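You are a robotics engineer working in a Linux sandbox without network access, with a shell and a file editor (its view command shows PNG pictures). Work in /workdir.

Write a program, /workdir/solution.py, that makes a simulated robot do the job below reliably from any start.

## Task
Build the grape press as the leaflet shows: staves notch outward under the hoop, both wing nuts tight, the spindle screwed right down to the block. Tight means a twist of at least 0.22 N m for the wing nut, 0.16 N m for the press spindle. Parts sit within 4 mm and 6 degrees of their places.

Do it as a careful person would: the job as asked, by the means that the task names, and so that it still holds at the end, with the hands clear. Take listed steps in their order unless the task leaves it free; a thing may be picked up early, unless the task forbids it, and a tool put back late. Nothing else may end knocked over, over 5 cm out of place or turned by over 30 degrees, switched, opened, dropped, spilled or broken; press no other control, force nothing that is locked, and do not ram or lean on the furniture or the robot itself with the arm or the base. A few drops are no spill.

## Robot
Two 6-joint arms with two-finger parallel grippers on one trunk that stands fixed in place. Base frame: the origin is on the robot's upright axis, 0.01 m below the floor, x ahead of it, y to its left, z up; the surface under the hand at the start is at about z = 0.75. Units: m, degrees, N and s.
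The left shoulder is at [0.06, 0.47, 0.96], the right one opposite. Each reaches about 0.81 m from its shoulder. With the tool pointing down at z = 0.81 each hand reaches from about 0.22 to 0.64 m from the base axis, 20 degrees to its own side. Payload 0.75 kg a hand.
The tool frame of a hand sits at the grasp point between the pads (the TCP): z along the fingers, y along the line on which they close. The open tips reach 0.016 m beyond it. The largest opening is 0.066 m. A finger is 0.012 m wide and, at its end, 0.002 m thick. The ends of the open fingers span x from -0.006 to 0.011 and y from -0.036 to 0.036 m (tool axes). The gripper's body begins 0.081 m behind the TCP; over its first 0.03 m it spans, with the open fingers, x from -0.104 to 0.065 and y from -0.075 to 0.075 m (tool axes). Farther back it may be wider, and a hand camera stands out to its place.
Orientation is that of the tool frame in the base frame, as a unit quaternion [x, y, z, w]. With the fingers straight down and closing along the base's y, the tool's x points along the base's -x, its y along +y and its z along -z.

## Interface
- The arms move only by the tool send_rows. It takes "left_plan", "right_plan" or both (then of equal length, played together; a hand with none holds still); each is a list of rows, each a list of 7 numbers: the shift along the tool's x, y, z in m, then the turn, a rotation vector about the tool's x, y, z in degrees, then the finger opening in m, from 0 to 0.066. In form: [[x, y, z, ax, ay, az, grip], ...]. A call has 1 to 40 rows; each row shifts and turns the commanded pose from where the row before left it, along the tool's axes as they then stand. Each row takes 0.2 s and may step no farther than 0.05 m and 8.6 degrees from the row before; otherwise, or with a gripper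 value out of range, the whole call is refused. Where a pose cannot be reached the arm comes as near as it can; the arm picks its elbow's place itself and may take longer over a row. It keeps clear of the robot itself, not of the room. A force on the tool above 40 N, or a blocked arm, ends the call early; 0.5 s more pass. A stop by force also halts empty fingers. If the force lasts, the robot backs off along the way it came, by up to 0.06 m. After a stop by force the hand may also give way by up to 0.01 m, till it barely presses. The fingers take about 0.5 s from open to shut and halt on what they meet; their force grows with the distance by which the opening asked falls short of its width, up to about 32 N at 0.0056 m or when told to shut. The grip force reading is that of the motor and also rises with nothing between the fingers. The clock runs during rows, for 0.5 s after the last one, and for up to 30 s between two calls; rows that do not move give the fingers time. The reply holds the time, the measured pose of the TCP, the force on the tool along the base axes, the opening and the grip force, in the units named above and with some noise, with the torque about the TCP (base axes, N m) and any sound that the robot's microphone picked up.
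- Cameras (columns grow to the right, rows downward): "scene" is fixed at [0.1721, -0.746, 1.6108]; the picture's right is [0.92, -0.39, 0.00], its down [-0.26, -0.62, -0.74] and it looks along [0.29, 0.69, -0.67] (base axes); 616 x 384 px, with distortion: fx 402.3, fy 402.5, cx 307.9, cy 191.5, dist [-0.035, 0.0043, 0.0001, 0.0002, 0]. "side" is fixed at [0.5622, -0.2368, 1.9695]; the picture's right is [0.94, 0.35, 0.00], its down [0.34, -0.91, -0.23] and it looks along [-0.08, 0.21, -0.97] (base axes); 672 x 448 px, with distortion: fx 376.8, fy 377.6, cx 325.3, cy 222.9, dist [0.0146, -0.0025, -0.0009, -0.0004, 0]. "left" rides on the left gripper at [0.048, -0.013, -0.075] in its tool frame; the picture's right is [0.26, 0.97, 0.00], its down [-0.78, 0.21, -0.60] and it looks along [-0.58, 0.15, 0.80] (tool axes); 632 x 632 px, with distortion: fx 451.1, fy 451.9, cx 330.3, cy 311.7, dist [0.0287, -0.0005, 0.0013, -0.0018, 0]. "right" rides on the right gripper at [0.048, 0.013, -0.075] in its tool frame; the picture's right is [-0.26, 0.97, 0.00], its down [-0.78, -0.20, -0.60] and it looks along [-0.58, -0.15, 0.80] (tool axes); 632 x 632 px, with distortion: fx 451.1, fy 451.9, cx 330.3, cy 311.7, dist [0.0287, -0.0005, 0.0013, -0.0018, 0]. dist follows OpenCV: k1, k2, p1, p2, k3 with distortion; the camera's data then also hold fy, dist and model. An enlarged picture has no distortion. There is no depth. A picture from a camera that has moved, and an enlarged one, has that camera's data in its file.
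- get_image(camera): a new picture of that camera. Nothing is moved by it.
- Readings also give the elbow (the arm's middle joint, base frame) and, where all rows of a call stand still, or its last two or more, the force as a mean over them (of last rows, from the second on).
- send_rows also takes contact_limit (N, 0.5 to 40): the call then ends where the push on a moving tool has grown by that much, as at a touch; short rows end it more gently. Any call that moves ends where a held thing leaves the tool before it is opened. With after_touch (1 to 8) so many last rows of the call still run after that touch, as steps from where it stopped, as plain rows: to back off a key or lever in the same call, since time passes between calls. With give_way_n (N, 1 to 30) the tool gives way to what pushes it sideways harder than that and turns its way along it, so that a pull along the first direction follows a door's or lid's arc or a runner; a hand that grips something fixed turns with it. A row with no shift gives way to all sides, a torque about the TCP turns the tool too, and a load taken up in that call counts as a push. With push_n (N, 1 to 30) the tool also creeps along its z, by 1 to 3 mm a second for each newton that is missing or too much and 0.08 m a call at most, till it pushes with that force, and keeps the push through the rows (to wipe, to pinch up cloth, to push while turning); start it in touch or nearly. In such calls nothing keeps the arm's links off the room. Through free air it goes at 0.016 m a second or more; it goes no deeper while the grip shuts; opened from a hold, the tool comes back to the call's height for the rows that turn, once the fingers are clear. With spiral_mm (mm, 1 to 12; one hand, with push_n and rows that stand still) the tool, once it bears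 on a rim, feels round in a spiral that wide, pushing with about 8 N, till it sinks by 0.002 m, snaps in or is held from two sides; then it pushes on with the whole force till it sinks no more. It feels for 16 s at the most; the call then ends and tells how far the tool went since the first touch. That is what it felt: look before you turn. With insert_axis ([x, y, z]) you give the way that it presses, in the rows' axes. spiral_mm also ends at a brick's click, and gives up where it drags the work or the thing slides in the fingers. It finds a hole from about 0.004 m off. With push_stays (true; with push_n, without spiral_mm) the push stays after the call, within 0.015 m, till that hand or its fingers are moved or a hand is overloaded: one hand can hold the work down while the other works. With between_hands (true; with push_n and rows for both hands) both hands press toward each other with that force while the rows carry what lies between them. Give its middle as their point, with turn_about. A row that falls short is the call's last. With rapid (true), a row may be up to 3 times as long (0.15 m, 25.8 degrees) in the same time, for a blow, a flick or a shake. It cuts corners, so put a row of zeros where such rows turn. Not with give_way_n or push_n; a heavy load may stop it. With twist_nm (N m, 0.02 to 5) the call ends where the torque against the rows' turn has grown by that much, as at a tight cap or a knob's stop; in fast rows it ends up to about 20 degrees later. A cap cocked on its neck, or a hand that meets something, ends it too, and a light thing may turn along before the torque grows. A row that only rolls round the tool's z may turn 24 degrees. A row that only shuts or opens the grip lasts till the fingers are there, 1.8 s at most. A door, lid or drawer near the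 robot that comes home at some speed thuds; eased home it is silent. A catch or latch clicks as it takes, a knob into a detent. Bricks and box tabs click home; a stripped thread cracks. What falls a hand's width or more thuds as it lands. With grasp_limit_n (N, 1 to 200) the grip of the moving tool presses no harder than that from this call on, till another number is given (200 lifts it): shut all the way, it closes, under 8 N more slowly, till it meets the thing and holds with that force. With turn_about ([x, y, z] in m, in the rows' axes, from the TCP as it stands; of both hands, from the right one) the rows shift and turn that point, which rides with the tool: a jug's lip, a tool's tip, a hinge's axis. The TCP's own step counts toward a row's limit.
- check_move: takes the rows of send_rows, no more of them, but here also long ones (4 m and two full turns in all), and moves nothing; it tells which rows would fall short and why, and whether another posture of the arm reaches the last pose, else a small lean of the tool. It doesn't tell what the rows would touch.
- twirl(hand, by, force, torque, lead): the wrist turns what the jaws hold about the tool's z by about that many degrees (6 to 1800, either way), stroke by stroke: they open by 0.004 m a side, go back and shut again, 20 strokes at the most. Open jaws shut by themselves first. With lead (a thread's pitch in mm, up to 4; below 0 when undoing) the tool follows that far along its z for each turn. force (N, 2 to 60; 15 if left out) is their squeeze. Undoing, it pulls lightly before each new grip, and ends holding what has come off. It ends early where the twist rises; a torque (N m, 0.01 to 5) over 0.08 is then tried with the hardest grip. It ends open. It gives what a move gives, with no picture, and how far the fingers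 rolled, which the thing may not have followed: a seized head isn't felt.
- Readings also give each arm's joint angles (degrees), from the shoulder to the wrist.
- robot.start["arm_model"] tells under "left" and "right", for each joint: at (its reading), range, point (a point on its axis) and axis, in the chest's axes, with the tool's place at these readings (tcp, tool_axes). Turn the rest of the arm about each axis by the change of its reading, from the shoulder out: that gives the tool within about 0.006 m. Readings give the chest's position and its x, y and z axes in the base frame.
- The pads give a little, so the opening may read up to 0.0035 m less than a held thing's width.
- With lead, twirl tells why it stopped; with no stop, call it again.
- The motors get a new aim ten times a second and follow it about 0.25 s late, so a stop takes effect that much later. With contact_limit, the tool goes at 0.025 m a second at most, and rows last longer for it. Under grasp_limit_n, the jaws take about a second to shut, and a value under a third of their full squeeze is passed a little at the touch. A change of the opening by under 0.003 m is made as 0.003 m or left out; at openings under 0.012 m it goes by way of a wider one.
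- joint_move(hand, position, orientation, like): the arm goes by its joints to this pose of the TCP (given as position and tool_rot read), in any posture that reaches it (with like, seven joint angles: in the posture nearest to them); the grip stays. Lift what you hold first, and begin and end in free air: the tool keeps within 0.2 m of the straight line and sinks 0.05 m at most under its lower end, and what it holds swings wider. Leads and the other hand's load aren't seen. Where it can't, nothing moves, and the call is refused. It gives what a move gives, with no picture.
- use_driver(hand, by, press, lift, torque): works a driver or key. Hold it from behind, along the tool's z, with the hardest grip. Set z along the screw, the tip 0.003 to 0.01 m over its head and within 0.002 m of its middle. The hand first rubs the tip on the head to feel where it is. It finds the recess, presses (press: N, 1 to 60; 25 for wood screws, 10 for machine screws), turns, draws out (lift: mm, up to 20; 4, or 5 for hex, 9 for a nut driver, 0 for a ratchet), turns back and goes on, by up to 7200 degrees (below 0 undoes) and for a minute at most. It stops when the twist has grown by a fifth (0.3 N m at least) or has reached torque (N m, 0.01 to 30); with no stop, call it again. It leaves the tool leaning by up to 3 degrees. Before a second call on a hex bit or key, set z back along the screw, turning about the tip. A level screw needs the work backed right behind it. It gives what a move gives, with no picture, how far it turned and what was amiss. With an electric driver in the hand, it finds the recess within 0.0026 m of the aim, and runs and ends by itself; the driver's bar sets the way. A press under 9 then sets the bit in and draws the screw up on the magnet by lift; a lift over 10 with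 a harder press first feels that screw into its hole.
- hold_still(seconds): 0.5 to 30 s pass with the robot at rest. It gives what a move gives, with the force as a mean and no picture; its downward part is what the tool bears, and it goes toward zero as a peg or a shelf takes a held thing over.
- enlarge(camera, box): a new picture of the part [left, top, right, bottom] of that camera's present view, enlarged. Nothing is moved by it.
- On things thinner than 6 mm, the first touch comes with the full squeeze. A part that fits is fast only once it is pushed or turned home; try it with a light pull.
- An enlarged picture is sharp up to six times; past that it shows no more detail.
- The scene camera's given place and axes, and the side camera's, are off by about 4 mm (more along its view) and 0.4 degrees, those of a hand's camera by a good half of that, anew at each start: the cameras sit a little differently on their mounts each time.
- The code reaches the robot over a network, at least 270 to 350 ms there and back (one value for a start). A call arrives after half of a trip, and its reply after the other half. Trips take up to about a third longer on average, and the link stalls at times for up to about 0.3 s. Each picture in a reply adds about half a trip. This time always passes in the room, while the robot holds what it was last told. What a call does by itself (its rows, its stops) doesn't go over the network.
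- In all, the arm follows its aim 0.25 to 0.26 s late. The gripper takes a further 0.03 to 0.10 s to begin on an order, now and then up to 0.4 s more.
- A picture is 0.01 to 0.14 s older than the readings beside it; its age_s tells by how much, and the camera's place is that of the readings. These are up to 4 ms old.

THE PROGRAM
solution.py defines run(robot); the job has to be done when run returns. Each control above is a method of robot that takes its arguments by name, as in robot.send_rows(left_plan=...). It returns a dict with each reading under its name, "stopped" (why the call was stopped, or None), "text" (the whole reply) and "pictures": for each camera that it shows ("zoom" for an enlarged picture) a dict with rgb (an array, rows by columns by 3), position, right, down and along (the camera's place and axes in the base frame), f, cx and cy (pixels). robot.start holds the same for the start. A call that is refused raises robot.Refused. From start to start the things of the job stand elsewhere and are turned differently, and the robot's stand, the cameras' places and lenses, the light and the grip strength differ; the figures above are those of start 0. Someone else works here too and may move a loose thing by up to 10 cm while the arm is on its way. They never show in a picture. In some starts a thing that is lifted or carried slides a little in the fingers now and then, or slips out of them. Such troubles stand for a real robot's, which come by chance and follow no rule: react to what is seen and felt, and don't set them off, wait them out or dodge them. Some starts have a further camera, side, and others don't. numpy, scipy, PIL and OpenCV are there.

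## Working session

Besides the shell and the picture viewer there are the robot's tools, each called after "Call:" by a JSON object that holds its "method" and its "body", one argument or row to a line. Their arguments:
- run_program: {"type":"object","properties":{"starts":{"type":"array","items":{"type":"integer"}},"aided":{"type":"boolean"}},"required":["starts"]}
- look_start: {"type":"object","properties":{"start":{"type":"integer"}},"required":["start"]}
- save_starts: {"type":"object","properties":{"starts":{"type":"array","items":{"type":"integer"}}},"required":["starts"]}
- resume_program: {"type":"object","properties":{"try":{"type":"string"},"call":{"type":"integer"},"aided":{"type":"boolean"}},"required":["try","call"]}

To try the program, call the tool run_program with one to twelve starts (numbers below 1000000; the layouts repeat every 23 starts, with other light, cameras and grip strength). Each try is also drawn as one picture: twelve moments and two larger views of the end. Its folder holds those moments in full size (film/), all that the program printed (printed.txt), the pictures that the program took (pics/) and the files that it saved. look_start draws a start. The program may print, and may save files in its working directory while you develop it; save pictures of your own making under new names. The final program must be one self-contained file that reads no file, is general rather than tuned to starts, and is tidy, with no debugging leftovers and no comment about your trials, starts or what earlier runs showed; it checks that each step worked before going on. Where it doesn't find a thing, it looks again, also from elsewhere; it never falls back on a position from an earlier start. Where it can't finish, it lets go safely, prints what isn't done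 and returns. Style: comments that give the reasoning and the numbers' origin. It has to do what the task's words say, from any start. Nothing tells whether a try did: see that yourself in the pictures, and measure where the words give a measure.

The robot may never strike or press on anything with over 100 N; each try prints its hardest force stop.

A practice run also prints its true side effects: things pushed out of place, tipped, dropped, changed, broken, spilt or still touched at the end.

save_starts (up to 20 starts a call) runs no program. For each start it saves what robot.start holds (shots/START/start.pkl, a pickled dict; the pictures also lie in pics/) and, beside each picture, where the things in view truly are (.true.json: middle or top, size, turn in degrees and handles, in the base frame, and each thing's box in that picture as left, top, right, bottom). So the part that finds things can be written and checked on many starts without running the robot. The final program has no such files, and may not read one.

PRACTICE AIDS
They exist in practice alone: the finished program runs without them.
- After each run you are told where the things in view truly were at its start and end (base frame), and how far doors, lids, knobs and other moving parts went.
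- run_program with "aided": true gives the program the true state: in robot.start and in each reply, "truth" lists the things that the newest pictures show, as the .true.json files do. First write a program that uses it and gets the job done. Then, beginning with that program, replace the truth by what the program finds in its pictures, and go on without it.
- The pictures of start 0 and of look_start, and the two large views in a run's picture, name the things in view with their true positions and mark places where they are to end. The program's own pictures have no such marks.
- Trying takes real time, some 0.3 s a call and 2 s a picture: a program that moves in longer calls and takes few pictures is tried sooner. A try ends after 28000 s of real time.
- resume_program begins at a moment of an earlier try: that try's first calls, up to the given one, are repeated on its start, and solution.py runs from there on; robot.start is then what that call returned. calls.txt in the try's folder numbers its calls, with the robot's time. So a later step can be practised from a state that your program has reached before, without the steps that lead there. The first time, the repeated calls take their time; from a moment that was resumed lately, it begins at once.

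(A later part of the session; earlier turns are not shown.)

```bash
cd /workdir; cat src/p3_arm.py
```

```text
# ---------------------------------------------------------------------------------------------
# The hand, in the tool frame: from the task's figures and the fingers' outline in its camera
# ---------------------------------------------------------------------------------------------

WIDE_OPEN = 66
STRADDLE, LET_GO = 14, 4  # how much wider than a thing the fingers open to take it, and to leave it
TIP = np.array([3, 0, 15])  # the fingers' inner faces lean by 6 degrees, so they pinch at their ends


def finger_loft(side, gap):
    root = [(-22.4, 5.7, -40), (15.9, 4.5, -25), (15.9, 21.1, -25), (-22.4, 27.1, -40)]
    end = [(-2, 0, 16.2), (8, 0, 16.6), (8, 1.7, 16.6), (-2, 1.7, 16.2)]
    loft = np.array([root, end, [np.mean(end, 0)] * 4])
    return ((loft + gap / 2 * Y) * [1, side, 1])[:, ::side]


KNUCKLE = Mesh([slab([(-22.4, -40), (-27, -48), (-19, -75), (19, -75), (27, -48), (26, -42), (23, -34), (15.9, -27)],
                     11.25) + 15.75 * Y])
FINGER_DOTS = Mesh([finger_loft(1, 0)]).dots(3)
FINGER_DOTS = np.concatenate([FINGER_DOTS[FINGER_DOTS[:, 2] > 0], Mesh([finger_loft(1, 0)]).dots(7),
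                              KNUCKLE.dots(12)])
# Rail, wrist, and a housing opposite the camera with its bracket.
PALM = [prism([(-17, -75), (17, -75), (31, -13), (31, 13), (17, 75), (-17, 75), (-34, 13), (-34, -13)], -100, -75),
        cuboid(-36, 30, -30, 30, -220, -100), cuboid(-112, -62, -23, 23, -140, -92), cuboid(-62, -35, -13, 13, -140, -105)]
LINK = Mesh([lathe([(0, -20), (32, -20), (32, 310), (0, 310)], n=8)])  # upper arm or forearm
FOREARM, FOREARM_RADIUS = np.outer(np.arange(0, 301, 15), Z), 38  # as thick as its motors


def finger_dots(gap):
    finger = FINGER_DOTS + min(gap, WIDE_OPEN) / 2 * Y
    return np.concatenate([finger, finger * [1, -1, 1]])


def aimed(point, way, tilt):
    """The tool with its fingertips at a point, leaning by tilt so that they point that way, camera below."""
    return shift(point) @ yaw(way) @ turn(np.multiply.outer(180 - tilt, Y)) @ shift(-TIP)


# ---------------------------------------------------------------------------------------------
# An arm
# ---------------------------------------------------------------------------------------------

# From joint to joint with the arm straight up, as robot.start["arm_model"] has them.
LINKS = [(0, 0, 0), (0, 0, 0), (59.55, 0, 300), (0, 0, 200), (0, 0, 100), (0, 0, 199.7)]
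# Waist, shoulder, elbow, forearm roll, wrist pitch, wrist roll. The elbow and the wrist keep
# off straight, where the robot's force reading and its own solving for the joints go wild.
LOWEST = np.array([-100, -65, 31, -150, 6, -168])
HIGHEST = np.array([100, 70, 160, 150, 104, 168])
PARKED = np.array([-25, -35, 105, 0, 80, 0])
PRESS_LEAD = 0.3  # degrees at the shoulder for a newton at the tool
STALL = 4.5  # the lead, in degrees, at which the shoulder's motor has no more to give
LIFTABLE = STALL - 0.85  # up to this lead it lifts readily
SAG = np.array([0, -1.2, -0.2, 0, -0.1, 0])  # the lead with which a stop leaves the joints
ROW_GRAIN = np.array([0.1] * 3 + [0.01] * 3)  # the robot rounds a row to this
# How far the readings may be off: the arm's stand (a twist), its joints, its camera's mount.
FAULT_SIZES = np.array([25, 25, 25, 1, 1, 1.5] + [1, 1, 1, 3, 3, 3] + [3, 3, 4, 0.3, 0.3, 0.3])


class Arm:
    """Knows where its tool truly is at given joint readings, and brings the joints to given readings."""

    def __init__(self, robot, name):
        self.robot, self.name, self.side = robot, name, 1 if name == 'left' else -1
        self.shoulder = np.array([60, 470 * self.side, 960])
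        self.faults = np.zeros(18)
        self.sightings = []  # (joints, camera pose, frame, weights) from pictures of the press
        self.drag = np.zeros((2, 6))  # what the joints lag beyond the figures in lead(), either way
        self.ways = np.zeros(6)  # which way each went last
        self.held, self.in_hand = None, None  # a thing, and its pose in the tool frame
        self.balks = []  # postures in which taking or placing has failed
        self.opening = WIDE_OPEN
        self.read(robot.start)
        self.command = self.nominal(self.joints)
        self.mount = inv(self.command) @ View(robot.start['pictures'][name]).pose
        self.palm = Mesh(PALM + [cuboid(31, 65, -11, 11, -94, -73) + self.mount[1, 3] * Y])  # with the camera
        self.palm_dots = np.concatenate([self.palm.dots(14), self.palm.corners])

    # Kinematics

    def hand(self, gap):
        """Dots all over the hand."""
        return np.concatenate([finger_dots(gap), self.palm_dots])

    def lowest(self, tools):
        """For each tool pose, how low the hand comes behind the fingers."""
        return (tools[:, 2, :3] @ self.palm.corners.T).min(-1) + tools[:, 2, 3]

    def chain(self, joints):
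        """The frames of the six joints, from the shoulder; the last is the tool."""
        roll, pose, frames = -self.side * Z, np.eye(4), []
        for link, axis, angle in zip(LINKS, (roll, Y, Y, roll, Y, roll), np.moveaxis(joints, -1, 0)):
            pose = pose @ shift(link) @ turn(np.multiply.outer(angle, axis))
            frames.append(pose)
        return np.array(frames)

    def nominal(self, joints):
        """The tool pose that the robot reads, and is to be told, at these joint readings."""
        return shift(self.shoulder) @ self.chain(joints)[-1]

    def frames(self, joints, faults=None):
        faults = self.faults if faults is None else faults
        return shift(self.shoulder) @ twist(faults[:6]) @ self.chain(joints + faults[6:12])

    @property
    def tool(self):
        return self.frames(self.joints)[-1]

    def camera(self, joints, faults=None):
        faults = self.faults if faults is None else faults
        return self.frames(joints, faults)[-1] @ self.mount @ twist(faults[12:])

    def solve(self, tools):
        """The joint readings (elbow up, wrist bent down) for true tool poses; too far off gives a straight elbow."""
        tools = inv(shift(self.shoulder) @ twist(self.faults[:6])) @ tools
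        wrist = apply(tools, np.negative(LINKS[5]))
        upper, fore, crook = norm(LINKS[2]), LINKS[3][2] + LINKS[4][2], np.arctan2(LINKS[2][0], LINKS[2][2])
        bend = np.arccos(np.clip(((wrist ** 2).sum(-1) - upper ** 2 - fore ** 2) / (2 * upper * fore), -1, 1))
        shoulder = np.degrees(np.arctan2(norm(wrist[..., :2], axis=-1), wrist[..., 2]) - crook
                              - np.arctan2(fore * np.sin(bend), upper + fore * np.cos(bend)))
        waist, elbow = heading(wrist), np.degrees(bend + crook)
        rest = turn(np.multiply.outer(-shoulder - elbow, Y)) @ yaw(-waist) @ tools
        joints = [-self.side * waist, shoulder, elbow, -self.side * heading(rest[..., :3, 2]), lean(rest),
                  -self.side * heading(rest[..., 2, :3] * [-1, 1, 1])]
        return np.stack(joints, -1) - self.faults[6:12]

    def line(self, start, end, step):
        """Joint readings along the straight way between two tool poses, the first left out."""
        way = untwist(inv(start) @ end)
        count = int(max(norm(way[:3]), 4 * norm(way[3:])) / step) + 1
        return self.solve(start @ twist(np.linspace(0, 1, count + 1)[1:, None] * way))

    # Readings and calibration

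    def read(self, reply):
        def get(what):
            return np.array(reply[f'{self.name}_{what}'], float)
        # The joints are read to 0.1 degrees, which is 1 mm at the tool; its place is read finer.
        joints = np.delete(get('joint angles'), 2)
        places = place_of(self.nominal(joints + np.vstack([np.zeros(6), 0.01 * np.eye(6)])))
        slopes = (places[1:] - places[0]) / 0.01
        self.joints = joints + slopes @ np.linalg.solve(slopes.T @ slopes + 10 * np.eye(3),
                                                        1000 * get('position') - places[0])
        self.gap, self.torque = 1000 * get('finger_gap'), get('torque')
        self.stopped = reply.get('stopped')

    def look(self):
        view = View(self.robot.get_image(camera=self.name)['pictures'][self.name])
        view.pose, view.joints = self.camera(self.joints), self.joints
        for side in (-1, 1):
            view.blot(apply(self.tool, finger_loft(side, self.gap).reshape(-1, 3)), 7)
            view.blot(apply(self.tool, (KNUCKLE.corners + self.gap / 2 * Y) * [1, side, 1]), 7)
        return view

    def bodies(self):
        frames = self.frames(self.joints)
        fingers = Mesh([finger_loft(side, self.gap) for side in (-1, 1)])
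        return [(LINK, frames[1]), (LINK, frames[2]), (self.palm, frames[5]), (fingers, frames[5]),
                (KNUCKLE, frames[5] @ shift(self.gap / 2 * Y)), (KNUCKLE, frames[5] @ shift(-(self.gap / 2 + 31.5) * Y))]

    def sight(self, view, fit, frame):
        """Note where a picture of the press shows the camera to be."""
        # No one picture counts for more than 0.3 mm and 0.07 degrees, which the readings are good for.
        spread = inv(fit.sureness + 1e-6 * np.eye(6)) + np.diag([0.3] * 3 + [0.07] * 3) ** 2
        self.sightings.append((view.joints, inv(fit.move) @ view.pose, frame, np.linalg.cholesky(inv(spread)).T))

    def calibrate(self):
        """Find the constant faults that best explain the sightings; gives how far each is then off, in spreads."""
        joints, cameras, frames, weights = map(np.array, zip(*self.sightings))

        def misses(faults):
            off = untwist(inv(frames) @ self.camera(joints, faults) @ inv(cameras) @ frames)
            return (weights @ off[..., None])[..., 0]

        prior = np.diag(1 / FAULT_SIZES ** 2)
        for tolerance in (30, 10, 4, 4, 4):
            miss = misses(self.faults)
            slopes = np.array([(misses(self.faults + step) - miss).ravel() for step in 0.01 * np.eye(18)]) / 0.01
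            weighted = slopes / np.repeat(1 + (norm(miss, axis=1) / tolerance) ** 2, 6)
            self.faults = self.faults + np.linalg.solve(weighted @ slopes.T + prior,
                                                        -prior @ self.faults - weighted @ miss.ravel())
        return norm(misses(self.faults), axis=1)

    # Moving

    def burden(self, joints, kg):
        """The lead that the shoulder needs to lift. It grows with how far out elbow, wrist and tool are."""
        _, upper, bend, roll, pitch, _ = np.radians(np.moveaxis(joints, -1, 0))
        fore = upper + bend
        elbow = LINKS[2][0] * np.cos(upper) + LINKS[2][2] * np.sin(upper)
        wrist = elbow + (LINKS[3][2] + LINKS[4][2]) * np.sin(fore)
        tool = wrist + LINKS[5][2] * (np.cos(pitch) * np.sin(fore) + np.sin(pitch) * np.cos(roll) * np.cos(fore))
        return (5.8 * wrist - 1.7 * elbow + (1 + 4.7 * kg) * tool) / 1000 - 0.37

    def lead(self, burden, ways):
        """By how much the command must lead each joint to keep it moving that way (-1 to 1).

        The figures are the gaps between command and reading after slow moves through free air.
        """
        up = np.array([-0.13, -burden, -0.55, -0.06, -0.3, -0.03]) + self.drag[0]
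        down = np.array([0.13, -burden / 7, -0.1, 0.06, -0.05, 0.03]) + self.drag[1]
        return (up + down) / 2 + (down - up) / 2 * ways

    def send(self, commands, opening=None, **limits):
        """Play rows through the given poses, as the robot reads them. False if the call was stopped."""
        self.opening = self.opening if opening is None else float(np.clip(opening, 0, WIDE_OPEN))
        rows = []
        for command in commands:
            way = untwist(inv(self.command) @ command)
            count = int(max(norm(way[:3]) / 49, norm(way[3:]) / 8.5)) + 1  # a row's limits
            for pose in self.command @ twist(np.linspace(0, 1, count + 1)[1:, None] * way):
                step = np.round(untwist(inv(self.command) @ pose) / ROW_GRAIN) * ROW_GRAIN
                self.command = self.command @ twist(step)
                rows.append([*(step[:3] / 1000).tolist(), *step[3:].tolist(), self.opening / 1000])
        for first in range(0, len(rows), 40):
            self.read(self.robot.send_rows(**{f'{self.name}_plan': rows[first:first + 40]}, **limits))
            if self.stopped:
                self.command = self.nominal(self.joints + SAG)
            if self.held and self.gap < 0.6:
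                lost, self.held = self.held, None
                lost.pose = self.tool @ self.in_hand
                raise Lost(lost)
            if self.stopped:
                return False
        return True

    def follow(self, path, opening=None, press=0, **limits):
        """Take the joints through a list of readings, leading each by its friction.

        press: newtons with which the shoulder is to bear down beyond that, where something holds it up.
        """
        # In a small move, a joint that stays keeps most of its lead: taking it back jolts the others.
        small = abs(path[-1] - self.joints).max() < 2
        commands, before, ways = [], self.joints, np.clip(self.ways, -0.7, 0.7) * small
        ways[1] = 1 if press else ways[1]
        for joints, burden in zip(path, self.burden(np.array(path), self.held.kind.kg if self.held else 0)):
            push = np.tanh((joints - before) / 0.08)
            ways = ways * (1 - abs(push)) + push
            lead = self.lead(burden, ways) + [0, press * PRESS_LEAD, 0, 0, 0, 0]
            if not commands and len(path) > 1:  # take up the slack first, so that all joints start together
                commands.append(before + lead)
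            # Near its stall the shoulder lifts only slowly, and sticks unless the elbow jiggles it.
            spare, rise = STALL - burden, max(before[1] - joints[1], 0)
            for step in np.linspace(before, joints, int(rise / max(0.4, 2 * spare - 0.5)) + 2)[1:]:
                jiggle = 0.4 * (-1) ** len(commands) if spare < 0.8 and rise > 0.4 else 0
                commands.append(step + lead + [0, 0, jiggle, 0, 0, 0])
            before = joints
        self.ways = ways
        # The still row at the end lets the arm come to rest before it is read.
        return self.send(self.nominal(np.array(commands + [before + lead])), opening, **limits)

    def travel(self, path, opening=None):
        """Follow a path through free air, and learn from where the joints end how much they lag."""
        arrived = self.follow(path, opening)
        if arrived:
            lag = (path[-1] - self.joints) / 2
            # The shoulder's two ways lie far apart and are learnt one by one.
            share = np.ones((2, 6))
            share[:, 1] = self.ways[1] < -0.9, self.ways[1] > 0.9
            self.drag = np.clip(self.drag + share * lag, -1.3, 1)
        return arrived

    def error(self, tool, point):
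        """What the tool lacks to a pose: the shift of a point of it, and the turn, in base axes."""
        return np.r_[apply(tool, point) - apply(self.tool, point), untwist(tool @ inv(self.tool))[3:]]

    def nudge(self, tool, point, slack):
        """Joint readings that put a point of the tool over its place, within slack in height and angle.

        Shoulder and elbow stick and jerk, so they are left alone where waist and wrist can do it.
        """
        slopes = np.array([self.error(pose, point) for pose in self.frames(self.joints + 0.1 * np.eye(6))[5]]) / 0.1
        weights, error = np.array([20, 20, 1 / slack[0]] + [1 / slack[1]] * 3), self.error(tool, point)
        for moving in ([0, 3, 4, 5], [0, 1, 3, 4, 5]):
            step = np.zeros(6)
            step[moving] = np.linalg.lstsq((slopes[moving] * weights).T, error * weights, rcond=None)[0]
            if norm((error - step @ slopes) * weights) < 1 and abs(step).max() < 3:
                return self.joints + step
        return self.solve(tool)

    def settle(self, tool, point=TIP, within=(1, 2, 1)):
        """Nudge the tool to a pose till a point of it is within so much sideways, in height and in angle.

        Gives how far off that point stays.
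        """
        misses = []
        for _ in range(8):
            error = self.error(tool, point)
            misses.append(norm(error * [1, 1, 1, 4, 4, 4]))
            blocked = len(misses) > 2 and misses[-1] > max(10, 0.7 * misses[-3])
            if blocked or np.less([norm(error[:2]), abs(error[2]), norm(error[3:])], within).all():
                break
            self.travel(self.line(self.tool, tool, 10) if misses[-1] > 10 else
                        [self.nudge(tool, point, 0.7 * np.array(within[1:]))])
        return norm(self.error(tool, point)[:3])

    def grip(self, opening, **limits):
        self.send([self.command] * 2, opening, **limits)

    def jump(self, joints):
        """Go by the joints, which also makes the commanded pose known."""
        self.command = self.nominal(joints)
        self.read(self.robot.joint_move(hand=self.name, position=(place_of(self.command) / 1000).tolist(),
                                        orientation=Rotation.from_matrix(self.command[:3, :3]).as_quat().tolist(),
                                        like=np.insert(joints, 2, 0).tolist()))


def in_reach(joints, give=0):
    """give: by how much the limits may be passed; the wrist still keeps bent."""
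    return ((joints > LOWEST - give) & (joints < HIGHEST + give / 2)).all(-1) & (joints[..., 4] > 3)


def sweep(stops, arm):
    """Joint readings from stop to stop, about a row apart, starting and ending gently."""
    fine = np.concatenate([np.linspace(a, b, 30) for a, b in zip(stops, stops[1:])])
    poses = arm.nominal(fine)
    steps = untwist(inv(poses[:-1]) @ poses[1:])
    rows = np.r_[0, np.cumsum(np.maximum(norm(steps[:, :3], axis=1) / 42, norm(steps[:, 3:], axis=1) / 8) + 1e-9)]
    count = int(rows[-1] + 2.4)
    pace = np.minimum(1, np.minimum(np.arange(count) + 1, count - np.arange(count)) / 2.5)
    marks = np.cumsum(pace) / pace.sum() * rows[-1]
    return np.array([np.interp(marks, rows, joint) for joint in fine.T]).T
```

```bash
cd /workdir; cat src/p4_plan.py
```

```text
# ---------------------------------------------------------------------------------------------
# Planning. Costs have no unit: about 1 is "a little awkward", infinite is "can't be done".
# ---------------------------------------------------------------------------------------------

AMPLE = 25  # room enough for fast moves, in which the soft arm is off its path by up to 15 mm
RUNG = 15  # between the heights of a way up
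REGRASP_COST = 8
TABLE_EDGE, TABLE_SIDE = 230, 540  # a thing is on the table from this x on, and this far to either side of the press
STEPS_UP = shift(np.outer([0, 25], Z))  # the hand comes and goes from straight above


def room(points, things, slack=0):
    """For each thing (row) and each set of points (column), their distance less some slack, up to AMPLE."""
    out = np.full((len(things), len(points)), float(AMPLE))
    points, slack = np.float32(points), np.broadcast_to(slack, points.shape[:2])
    low, high = points.min((0, 1)), points.max((0, 1))
    for gaps, thing in zip(out, things):
        mesh = thing.kind.mesh
        if norm(thing.middle - np.clip(thing.middle, low, high)) < mesh.radius + AMPLE + slack.max():
            local = apply(np.float32(inv(thing.pose)), points)
            x, y, z = np.moveaxis(abs(local - np.float32(mesh.middle)) - np.float32(mesh.half), -1, 0)
            near = np.maximum(np.maximum(x, y), z) < AMPLE + slack
            apart = np.min([distance(solid, *local[near].T) for solid in thing.kind.solids], 0)
            if thing.kind is STAVE and thing.seat is not None:
                apart += 4  # loose in its pocket, its top gives way by that much to a fingertip
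            np.minimum.at(gaps, np.nonzero(near)[0], apart - slack[near])
    return out


def slack_of(hand):
    """The room that dots of the hand need: behind the fingertips they stand farther apart, and a wrong angle tells more."""
    return np.clip(0.07 * (16 - hand[:, 2]), 0, 6)


def strain(joints, give=0):
    """The cost of postures near a straight elbow or wrist, or near the end of the shoulder's or the roll's range."""
    _, shoulder, elbow, _, wrist, roll = np.moveaxis(joints, -1, 0)
    excess = [(shoulder - 66) / 2, (62 - elbow) / 7, (35 - wrist) / 12, (12 - wrist) / 1.5, (abs(roll) - 145) / 15]
    return np.where(in_reach(joints, give), (np.maximum(excess, 0) ** 2).sum(0), np.inf)


def crowding(gap):
    return np.where(gap > 1, (5 / np.maximum(gap, 1)) ** 2, np.inf)


def exposure(places):
    """The cost of handling things near the table's edge: a stave that slips bounces as far as 150 mm."""
    return np.maximum(TABLE_EDGE + 170 - places[..., 0], 0) / 25


def grasp_cost(arm, tools, kg=0, give=0):
    """The cost of pinching from above, best with a level closing line, and of lifting; obstacles aside."""
    cost = np.full(tools.shape[:-2], np.inf)
    fair = (tools[..., 2, 2] < -0.1 + 0.02 * give) & (abs(tools[..., 2, 1]) < 0.45)
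    fair &= norm(apply(tools, np.negative(LINKS[5])) - arm.shoulder, axis=-1) < 640  # saves time
    if fair.any():
        # The camera sees a held thing best from below the fingers, with the tool leaning by some 30 degrees.
        tilt = np.degrees(np.arctan2(-tools[fair][:, 2, 0], -tools[fair][:, 2, 2]))
        joints = arm.solve(tools[fair])
        heavy = np.maximum(arm.burden(joints, kg) - (STALL - 1), 0) / 0.3
        cost[fair] = strain(joints, give) + ((tilt - 30) / 35) ** 2 + (4 * tools[fair][:, 2, 1]) ** 2 + heavy ** 2
        for balk in arm.balks:
            cost[fair] += 20 * (abs(joints - balk) < [3, 6, 12, 20, 15, 20]).all(-1)
    return cost


@functools.cache
def grasps_of(kind):
    """Tool poses in a thing's frame, all round each pinch where the fingers are clear of it, their widths and costs."""
    found = []
    for (point, line, width, cost, bite), sign in itertools.product(kind.pinches, (1, -1)):
        frame = shift(point) @ yaw(heading(sign * line) - 90) @ turn(90 * sign * line[2] * X)
        step = 2.5 if cost >= REGRASP_COST else 7.5  # a last resort serves where reach is tight
        tools = frame @ aimed(ORIGIN, 0, np.arange(-180, 180, step)) @ shift(bite * Z)
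        clear = room(apply(tools, finger_dots(width + STRADDLE)), [Thing(kind, np.eye(4))])[0] > 0
        found += [(tool, width, cost) for tool in tools[clear]]
    return [np.array(column) for column in zip(*found)]


def raised(arm, tool, foot, heights):
    """Tool poses that have a point of the tool, the foot of what it holds, so much higher.

    Where the elbow would have to straighten, the tool leans back about that point: a degree gains some 4 mm.
    """
    wrist, shoulder = apply(tool, np.negative(LINKS[5])), arm.shoulder + arm.faults[:3]
    leans = turn(np.outer(np.arange(0, 25, 0.25), apply(yaw(heading(wrist - shoulder)), -Y)), apply(tool, foot))
    rises = np.multiply.outer(heights, Z)
    stretch = norm(apply(leans, wrist) + rises[..., None, :] - shoulder, axis=-1)
    return shift(rises) @ leans[np.maximum(stretch, max(587, norm(wrist - shoulder) + 1)).argmin(-1)] @ tool


def way_up(arm, tool, foot=TIP):
    """Joint readings that raise the tool rung by rung. High up, where leaning no longer helps, the shoulder lifts on."""
    joints = arm.solve(raised(arm, tool, foot, np.arange(20) * RUNG))
    last = int(np.cumprod((in_reach(joints, 8) & (joints[:, 2] > min(joints[0, 2], 39) - 2))[1:]).sum())
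    joints[last:] = joints[last]
    joints[last:, 1] -= np.arange(20 - last) * np.degrees(RUNG / norm(place_of(tool) - arm.shoulder))
    return joints


def drawn_in(arm, lengths):
    """Tool poses that are so much nearer to the shoulder than now, at the same height."""
    return shift(np.outer(lengths, apply(yaw(heading(arm.shoulder - place_of(arm.tool))), X))) @ arm.tool


# One carry: the tool's pose in the thing's frame, the pinch's width, the thing's pose once it is
# pinched, where it is to go, and whether that is a goal rather than a spot on the table.
Carry = namedtuple('Carry', 'cost arm grasp width start target final')


def straddle(thing, carry):
    """The opening with which the fingers come down round a thing; where they stand askew to it, a wider one."""
    if np.allclose(carry.start, thing.pose):
        return carry.width + STRADDLE
    openings = carry.width + STRADDLE + np.arange(0, 40, 4)
    gaps = room(apply(carry.start @ carry.grasp, list(map(finger_dots, openings))), [thing])[0]
    return openings[(gaps >= min(gaps.max(), 5)).argmax()]


class Scene:
    """What stands where, and which moves that leaves."""

    def __init__(self, arms, base):
        self.arms, self.base, self.things = arms, base, [base]
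        self.table, self.stand = base.pose[2, 3], Thing(STAND, np.eye(4))

    def others(self, *left_out):
        held = [arm.held for arm in self.arms]
        return [thing for thing in (*self.things, self.stand) if thing not in left_out and thing not in held]

    def bodies(self, *left_out):
        return [thing.body for thing in self.others(self.stand, *left_out)]

    def unseated(self, kind):
        return [thing for thing in self.things if thing.kind is kind and thing.seat is None]

    def at_press(self, thing, margin=5):
        return (abs(apply(inv(self.base.pose), thing.middle)[:2]) - margin < [85, 130]).all()

    def missing(self, kind):
        return STOCK.get(kind, 1) - sum(thing.kind is kind for thing in self.things)

    def elbow_room(self, arm, joints):
        """For each posture, the room round the forearm."""
        return room(apply(arm.frames(joints)[2], FOREARM), self.others(), FOREARM_RADIUS).min(0)

    def leeway(self, arm, joints):
        """For each posture, the room round forearm, open hand and what it holds."""
        dots = [arm.hand(arm.gap), apply(arm.in_hand, arm.held.kind.dots)] if arm.held else [arm.hand(WIDE_OPEN)]
        points = apply(arm.frames(joints)[5], np.concatenate(dots))
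        return np.min([*room(points, self.others()), self.elbow_room(arm, joints), points[..., 2].min(1) - self.table], 0)

    def route(self, arm, tool):
        """Joint readings that take the arm to a tool pose: up as far as needed, across, and down."""
        up, down = (way_up(arm, end, place_of(arm.in_hand) if arm.held else TIP) for end in (arm.tool, tool))
        # Along the way the arm needs to be no freer than it ever gets above its ends.
        free = [self.leeway(arm, way) for way in (up, down)]
        needed = min(AMPLE, *(gaps.max() for gaps in free)) - 2
        first, last = (np.flatnonzero(gaps > needed)[::2] for gaps in free)
        heights = [arm.frames(way)[5, :, 2, 3] for way in (up, down)]
        for i, j in sorted(itertools.product(first, last), key=lambda pair: sum(pair) + max(pair)):
            if arm.held and heights[0][i] < heights[1][j] - RUNG and i < first[-1]:
                continue  # a loaded shoulder falls behind, so it does its lifting first
            across = sweep([up[i], down[j]], arm)
            if self.leeway(arm, np.linspace(up[i], down[j], 2 * len(across))).min() > needed - 1:
                return np.concatenate([up[1:i + 1], across, down[:j][::-1]])
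        return np.concatenate([up[1:], sweep([up[-1], PARKED, down[-1]], arm), down[-2::-1]])

    def way_in(self, arm):
        """Joint readings that slide the held thing over the table till it is near enough for the shoulder to lift."""
        kind = arm.held.kind
        if arm.burden(arm.joints, kind.kg) < LIFTABLE:
            return []
        tools = yaw(np.arange(-20, 21), arm.shoulder)[:, None] @ drawn_in(arm, np.arange(16) * 12)
        joints, dots = arm.solve(tools), np.concatenate([arm.hand(arm.gap), apply(arm.in_hand, kind.dots)])
        # Raised a little, so that what it lies on does not count.
        gaps = np.array([room(apply(above(row, 8), dots), self.others()).min(0) for row in tools])
        aside = abs((tools @ arm.in_hand)[..., 1, 3] - self.base.pose[1, 3])
        free = (gaps > min(gaps[20, 0] - 2, 12)) & in_reach(joints, 8) & (aside < max(aside[20, 0] + 5, TABLE_SIDE))
        unseen, ways, queue = set(map(tuple, np.argwhere(free))), {(20, 0): []}, [(20, 0)]
        for i, j in queue:
            for cell in (i, j + 1), (i - 1, j + 1), (i + 1, j + 1), (i - 1, j), (i + 1, j):
                if cell in unseen and cell not in ways:
                    ways[cell] = ways[i, j] + [joints[cell]]
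                    queue.append(cell)
        burdens = np.maximum(arm.burden(joints, kind.kg), LIFTABLE)
        return ways[min(ways, key=lambda cell: burdens[cell] + len(ways[cell]) / 500)]

    def reach_costs(self, kind, poses):
        """The cost of each grasp (last axis) for each arm with a thing at each pose (first axis), on a bare table.

        In place of a pose there may be a row of them, one for each grasp.
        """
        tools = poses.reshape(len(poses), -1, 4, 4) @ grasps_of(kind)[0]
        costs = np.stack([grasp_cost(arm, tools, kind.kg) for arm in self.arms])
        for arm, cost in zip(self.arms, costs):
            fair = np.isfinite(cost)
            cost[fair] += np.where(arm.lowest(tools[fair]) > self.table + 6, 0, np.inf)
        return costs.swapaxes(0, 1)

    def first_pinches(self, thing):
        """For each arm and grasp: the cost of taking a thing where it is, and its pose once it is pinched.

        A thin part or a lying stave that no hand can face squarely is pinched askew, and swivels to fit the fingers.
        """
        grasps, widths, _ = grasps_of(thing.kind)
        tips, angles = apply(thing.pose @ grasps, TIP), np.arange(-40, 41, 10)
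        poses = shift(tips) @ yaw(angles)[:, None] @ shift(-tips) @ thing.pose
        swivels = widths < (35 if thing.kind is STAVE and lean(thing.pose) > 45 else 15)
        askew = np.where(swivels, REGRASP_COST + abs(angles[:, None, None]) / 4, np.inf)
        askew[angles == 0] = 0
        costs = self.reach_costs(thing.kind, poses) + askew
        return costs.min(0), poses[costs.argmin(0), np.arange(len(grasps))]

    def obstacle_cost(self, arm, opening, tool, others):
        hand = arm.hand(opening)
        points, slack = apply(STEPS_UP @ tool, hand), slack_of(hand)
        if (points[0, :, 2] - slack).min() < self.table - 0.5:
            return np.inf
        return float(crowding(min(room(points, others, slack).min(), self.elbow_room(arm, arm.solve(tool[None]))[0] / 2)))

    def spots(self, thing, anyhow=False):
        """Poses on free patches of the table, within easy reach, in which a thing can be set down.

        anyhow: leaning as it does now, though it may not stay so.
        """
        places = np.array([(x, self.base.pose[1, 3] + y, self.table + 10)
                           for x in range(290, 600, 30) for y in range(-480, 481, 30)])
        size = norm(thing.kind.mesh.corners[:, :2], axis=1).max() + (25 if thing.kind is SPINDLE else 0)
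        disc = np.concatenate([apply(yaw(np.arange(0, 360, 15)), r * X) for r in np.linspace(5, size + 30, 5)])
        gaps = [room(places[:, None] + rings, self.others(thing)).min(0) for rings in (disc * size / (size + 30), disc)]
        reach = norm([places - arm.shoulder for arm in self.arms], axis=2)
        cost = crowding(gaps[0] / 3) + crowding(gaps[1] + 30) * 50 + exposure(places - size * X)
        chosen = []
        for wanted in (reach.max(0), reach[0], reach[1]) * 2:  # handy for both arms, for the left, for the right
            best = np.argmin(cost + ((wanted - 480) / 80) ** 2)
            if np.isfinite(cost[best]):
                chosen.append(places[best] - 10 * Z)
            cost = np.where(norm(places - places[best], axis=1) < 70, np.inf, cost)
        rests = [grounded(thing.kind.mesh, thing.pose)] if anyhow else thing.rests
        turns = yaw(np.arange(0, 360 if lean(np.array(rests)).max() > 10 else thing.kind.period or 1, 15))
        return np.array([shift(place) @ way @ rest for place in chosen for way in turns for rest in rests]
                        ).reshape(-1, 4, 4)

    def plan(self, thing, goals, goal_costs=0, limit=np.inf, regrasps=0):
        """The first carry of the cheapest way, with up to so many regrasps, to get a thing to a goal; or None.

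        Costs start out without obstacles; those of the best way are filled in until it stays the best.
        """
        if not len(goals):
            return None
        kind, others, first_spot = thing.kind, self.others(thing), 1 + len(goals)
        grasps, widths, doubts = grasps_of(kind)
        poses = np.concatenate([thing.pose[None], goals] + ([self.spots(thing)] if regrasps else []))
        first, starts = self.first_pinches(thing)
        cost, checked = np.concatenate([first[None], self.reach_costs(kind, poses[1:])]) + doubts / 2, set()
        for k, arm in enumerate(self.arms):
            if arm.held is thing:  # the grasp it has is a sure one: it costs half, and may pass the limits a little
                checked.add((0, k, len(grasps)))
                grasps, widths = np.concatenate([grasps, inv(arm.in_hand)[None]]), np.r_[widths, arm.gap]
                cost = np.pad(cost[1:], [(1, 0), (0, 0), (0, 1)], constant_values=np.inf)
                cost[:, k, -1] = np.r_[0, grasp_cost(arm, poses[1:] @ grasps[-1], kind.kg, 6) / 2]
        cost[1:first_spot] += np.reshape(goal_costs, (-1, 1, 1))
        cost[1:] += exposure(place_of(poses[1:]))[:, None, None] / 2
        if kind in (NUT, SPINDLE) and np.allclose(place_of(goals), place_of(goals[0])):
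            # The goals are turns about a thread, and the first stroke must be long for it to catch.
            blocked = [np.roll(cost[1:first_spot], k, 0) > 7 for k in range(len(goals) // 3 + 1)]
            cost[1:first_spot] += 20 * np.maximum.accumulate(blocked).mean(0) ** 2
        while True:
            # What is still to pay once the thing is at a pose, with no regrasp left, with one, and so on.
            to_pay = [np.r_[np.inf, np.zeros(len(goals)), np.full(len(poses) - first_spot, np.inf)][:, None, None]]
            for _ in range(regrasps):
                onward = (cost[first_spot:] + (cost + to_pay[-1]).min(0)).min((1, 2), keepdims=True)
                to_pay.append(np.concatenate([to_pay[0][:first_spot], REGRASP_COST + onward]))
            nodes, stop = [], 0
            while not 0 < stop < first_spot:
                start, total = stop, cost[stop] + cost + to_pay.pop()
                if total.min() >= limit:
                    return None
                stop, k, g = np.unravel_index(total.argmin(), total.shape)
                if not nodes:
                    carry = Carry(total.min(), self.arms[k], grasps[g], widths[g],
                                  thing.pose if self.arms[k].held else starts[k, g], poses[stop], stop < first_spot)
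                nodes += [(start, k, g), (stop, k, g)]
            if checked.issuperset(nodes):
                return carry
            for stop, k, g in set(nodes) - checked:
                arm, pose, opening = self.arms[k], poses[stop], widths[g] + (LET_GO if stop < first_spot else STRADDLE)
                if stop == 0:
                    pose, opening = carry.start, straddle(thing, carry)
                    before, after = room(apply(np.array([thing.pose, pose]), kind.dots), others).T
                    if (after < np.minimum(before - 0.5, 3)).any():  # it would swivel into something
                        cost[0, k, g] = np.inf
                elif kind is SPINDLE and stop < first_spot:
                    opening = WIDE_OPEN  # to rise past its knob
                hand = arm.hand(opening)
                coming = room(apply(STEPS_UP @ pose @ grasps[g], hand), [Thing(kind, poses[stop])], slack_of(hand) / 2)
                cost[stop, k, g] += self.obstacle_cost(arm, opening, pose @ grasps[g], others)
                if coming.min() < -0.5 and g < len(doubts):  # the hand would brush the thing itself
                    cost[stop, k, g] = np.inf
            checked.update(nodes)

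    def can_take(self, thing, *gone):
        """Whether a hand could carry a thing off, were some others gone."""
        scene = Scene(self.arms, self.base)
        scene.things = self.others(self.stand, *gone)
        return bool(scene.plan(thing, scene.spots(thing)))

    def pushes(self, thing, angle, moves):
        """Ways to push a thing along with the fingertips: the arm, the fingers' opening, and a tool pose for each move."""
        dots, ahead, others = apply(thing.pose, thing.kind.dots), apply(yaw(angle), X), self.others(thing)
        along, aside, up = apply(yaw(-angle), dots - thing.middle).T
        heel, hooked = dots[(along + abs(aside) + up / 2).argmin()], thing.kind is HOOP
        way, tilt, roll = grid(np.arange(0, 360, 7.5), np.arange(-20, 66, 2.5), [0, -30, 30])
        tilts = np.outer(np.linspace(1, 0.7 if hooked else 1, len(moves)), tilt)
        if hooked:  # it is drawn from within, and leaning fingers that come down on its wall wedge it the right way
            heel = place_of(thing.pose) + 63 * ahead + 7 * Z
        # Two fingertips side by side keep it from veering; shut ones fit into narrower gaps.
        for opening, behind, arm in itertools.product((20, 0), (10, 22), self.arms):
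            tools = moves[:, None] @ aimed(heel - behind * ahead + 5 * Z, way, tilts) @ yaw(roll, TIP)
            askew = abs(tools[0, :, :3, 1] @ ahead) + abs(tools[0, :, 2, 1])
            cost = strain(arm.solve(tools)).max(0) / 6 + (tilt / 50) ** 2 + opening / 4 * askew
            cost[arm.lowest(tools[0]) < self.table + 6] = np.inf
            for k in np.argsort(cost)[:min(np.sum(cost < 5), 120)]:
                if ((hooked or room(apply(STEPS_UP @ tools[0, k], arm.hand(opening)), [thing]).min() > 2)
                        and all(self.obstacle_cost(arm, opening, tool, others) < 10 for tool in tools[:, k])):
                    yield arm, opening, tools[:, k]

    def plan_shove(self, thing):
        """A short push, best towards the robot, after which a hand can take a thing; and its pose then."""
        if thing.kind is BEAM and abs(lean(thing.pose) - 90) < 30:  # pushed near its top edge, it falls flat
            angle = heading(-thing.pose[:3, 2])
            for push in self.pushes(thing, angle, shift(apply(yaw(angle), [(0, 0, 22), (20, 0, 24), (50, 0, 26)]))):
                return *push, thing.pose
        relief, handy = Relief(self.table, self.bodies(thing)), [350, np.clip(thing.middle[1], -300, 300), self.table]
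        cost = {(length, angle): norm(thing.middle + apply(yaw(angle), length * X) - handy) + 1.1 * length
                for length in (40, 80, 120) for angle in range(0, 360, 15)}
        for length, angle in sorted(cost, key=cost.get):
            moves = shift(np.outer(np.arange(0, length + 21, 20), apply(yaw(angle), X)))
            poses = relief.drop(thing.kind, thing.pose, moves[:-1])[0] @ thing.pose
            ends = apply(poses[[0, -1]], thing.kind.dots)[..., 0].min(1)
            # It must not run into anything, nor get near the table's edge.
            if np.diff(poses[:, 2, 3]).max() < 3 and ends[1] > min(ends[0], TABLE_EDGE + 20):
                push = next(self.pushes(thing, angle, moves), None)
                if push and self.can_take(Thing(thing.kind, poses[-1]), thing):
                    return *push, poses[-1]
        raise Trouble(f'no hand can get at the {thing.kind.name}')

    def pocket_costs(self, pockets):
        """For each set of filled pockets (as bits), the cost of filling each of the others next.

        Staves that are in get in the hand's way at the other pockets, so the order matters.
        """
        staves = [Thing(STAVE, pocket, pocket) for pocket in pockets]
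        fixed = [thing for thing in self.things if thing.kind is not STAVE]
        grasps, widths, doubts = grasps_of(STAVE)
        loose = self.unseated(STAVE)
        # A grasp that few staves offer where they stand has to be got on a free spot.
        at_once = np.sort(self.reach_costs(STAVE, np.array([thing.pose for thing in loose])), 0)[:3].max(0)
        fetch = np.minimum(at_once, REGRASP_COST + self.reach_costs(STAVE, self.spots(loose[0])).min(0))
        filled = (np.arange(256)[:, None] >> np.arange(8)) % 2 == 1
        step = np.full((256, 8), 1000.0)
        costs = self.reach_costs(STAVE, pockets) + fetch + doubts
        for k, arm, g in np.argwhere(np.isfinite(costs)):
            hand = self.arms[arm].hand(widths[g] + LET_GO)
            gaps = room(apply(STEPS_UP @ pockets[k] @ grasps[g], hand), staves + fixed, slack_of(hand)).min(1)
            gap = np.minimum(np.where(filled, gaps[:8], AMPLE).min(1), gaps[8:].min())
            step[:, k] = np.minimum(step[:, k], costs[k, arm, g] + crowding(gap - 1.5))  # they won't stand dead straight
        rest, choices = np.zeros(256), np.zeros((256, 8))
        for bits in range(254, -1, -1):
            later = np.where(filled[bits], np.inf, rest[bits | 1 << np.arange(8)])
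            rest[bits] = (step[bits] + later).min()
            choices[bits] = later + 3 * (step[bits] + later)  # weighted, so that no handy stave lures it off the best order
        return choices - choices.min(1, keepdims=True)

    def viewpoints(self, arm, body, near):
        """Tool poses from which the hand's camera sees a body: one close to it and to a posture, then from other sides."""
        mesh, pose = body
        point = apply(pose, mesh.middle)
        ways = heading(point - arm.shoulder) + np.arange(-160, 161, 20)
        away, way, tilt = grid([0, 40, 90, 160], ways, np.arange(-10, 71, 10))
        tools = gazing(arm, point, max(140, 2.2 * mesh.radius + 50) + away, way, tilt)
        joints = arm.solve(tools)
        cost = strain(joints) / 2 + away / 50 + ((tilt - 25) / 30) ** 2 + abs(joints - near).max(1) / 40
        sights = place_of(tools @ arm.mount) - point
        blockers = [thing for thing in self.others() if norm(thing.middle - point) > 10]
        while np.isfinite(cost).any():
            k = cost.argmin()
            cost[k] = np.inf
            sight = point + np.outer(np.linspace(0.15, 1, 24), sights[k])
            if room(sight[None], blockers).min() > 3 and self.leeway(arm, joints[k:k + 1])[0] >= AMPLE - 1:
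                yield tools[k]
                cost += 8 * np.maximum(sights @ sights[k] / norm(sights, axis=1) / norm(sights[k]) - 0.3, 0)


def gazing(arm, point, away, way, tilt):
    """Tool poses with a point so far from the camera, in the upper half of its picture, clear of the fingers."""
    seen = apply(arm.mount, np.multiply.outer(away, [0, -0.27, 0.96]))
    return aimed(point, way, tilt) @ shift(TIP - seen)
```

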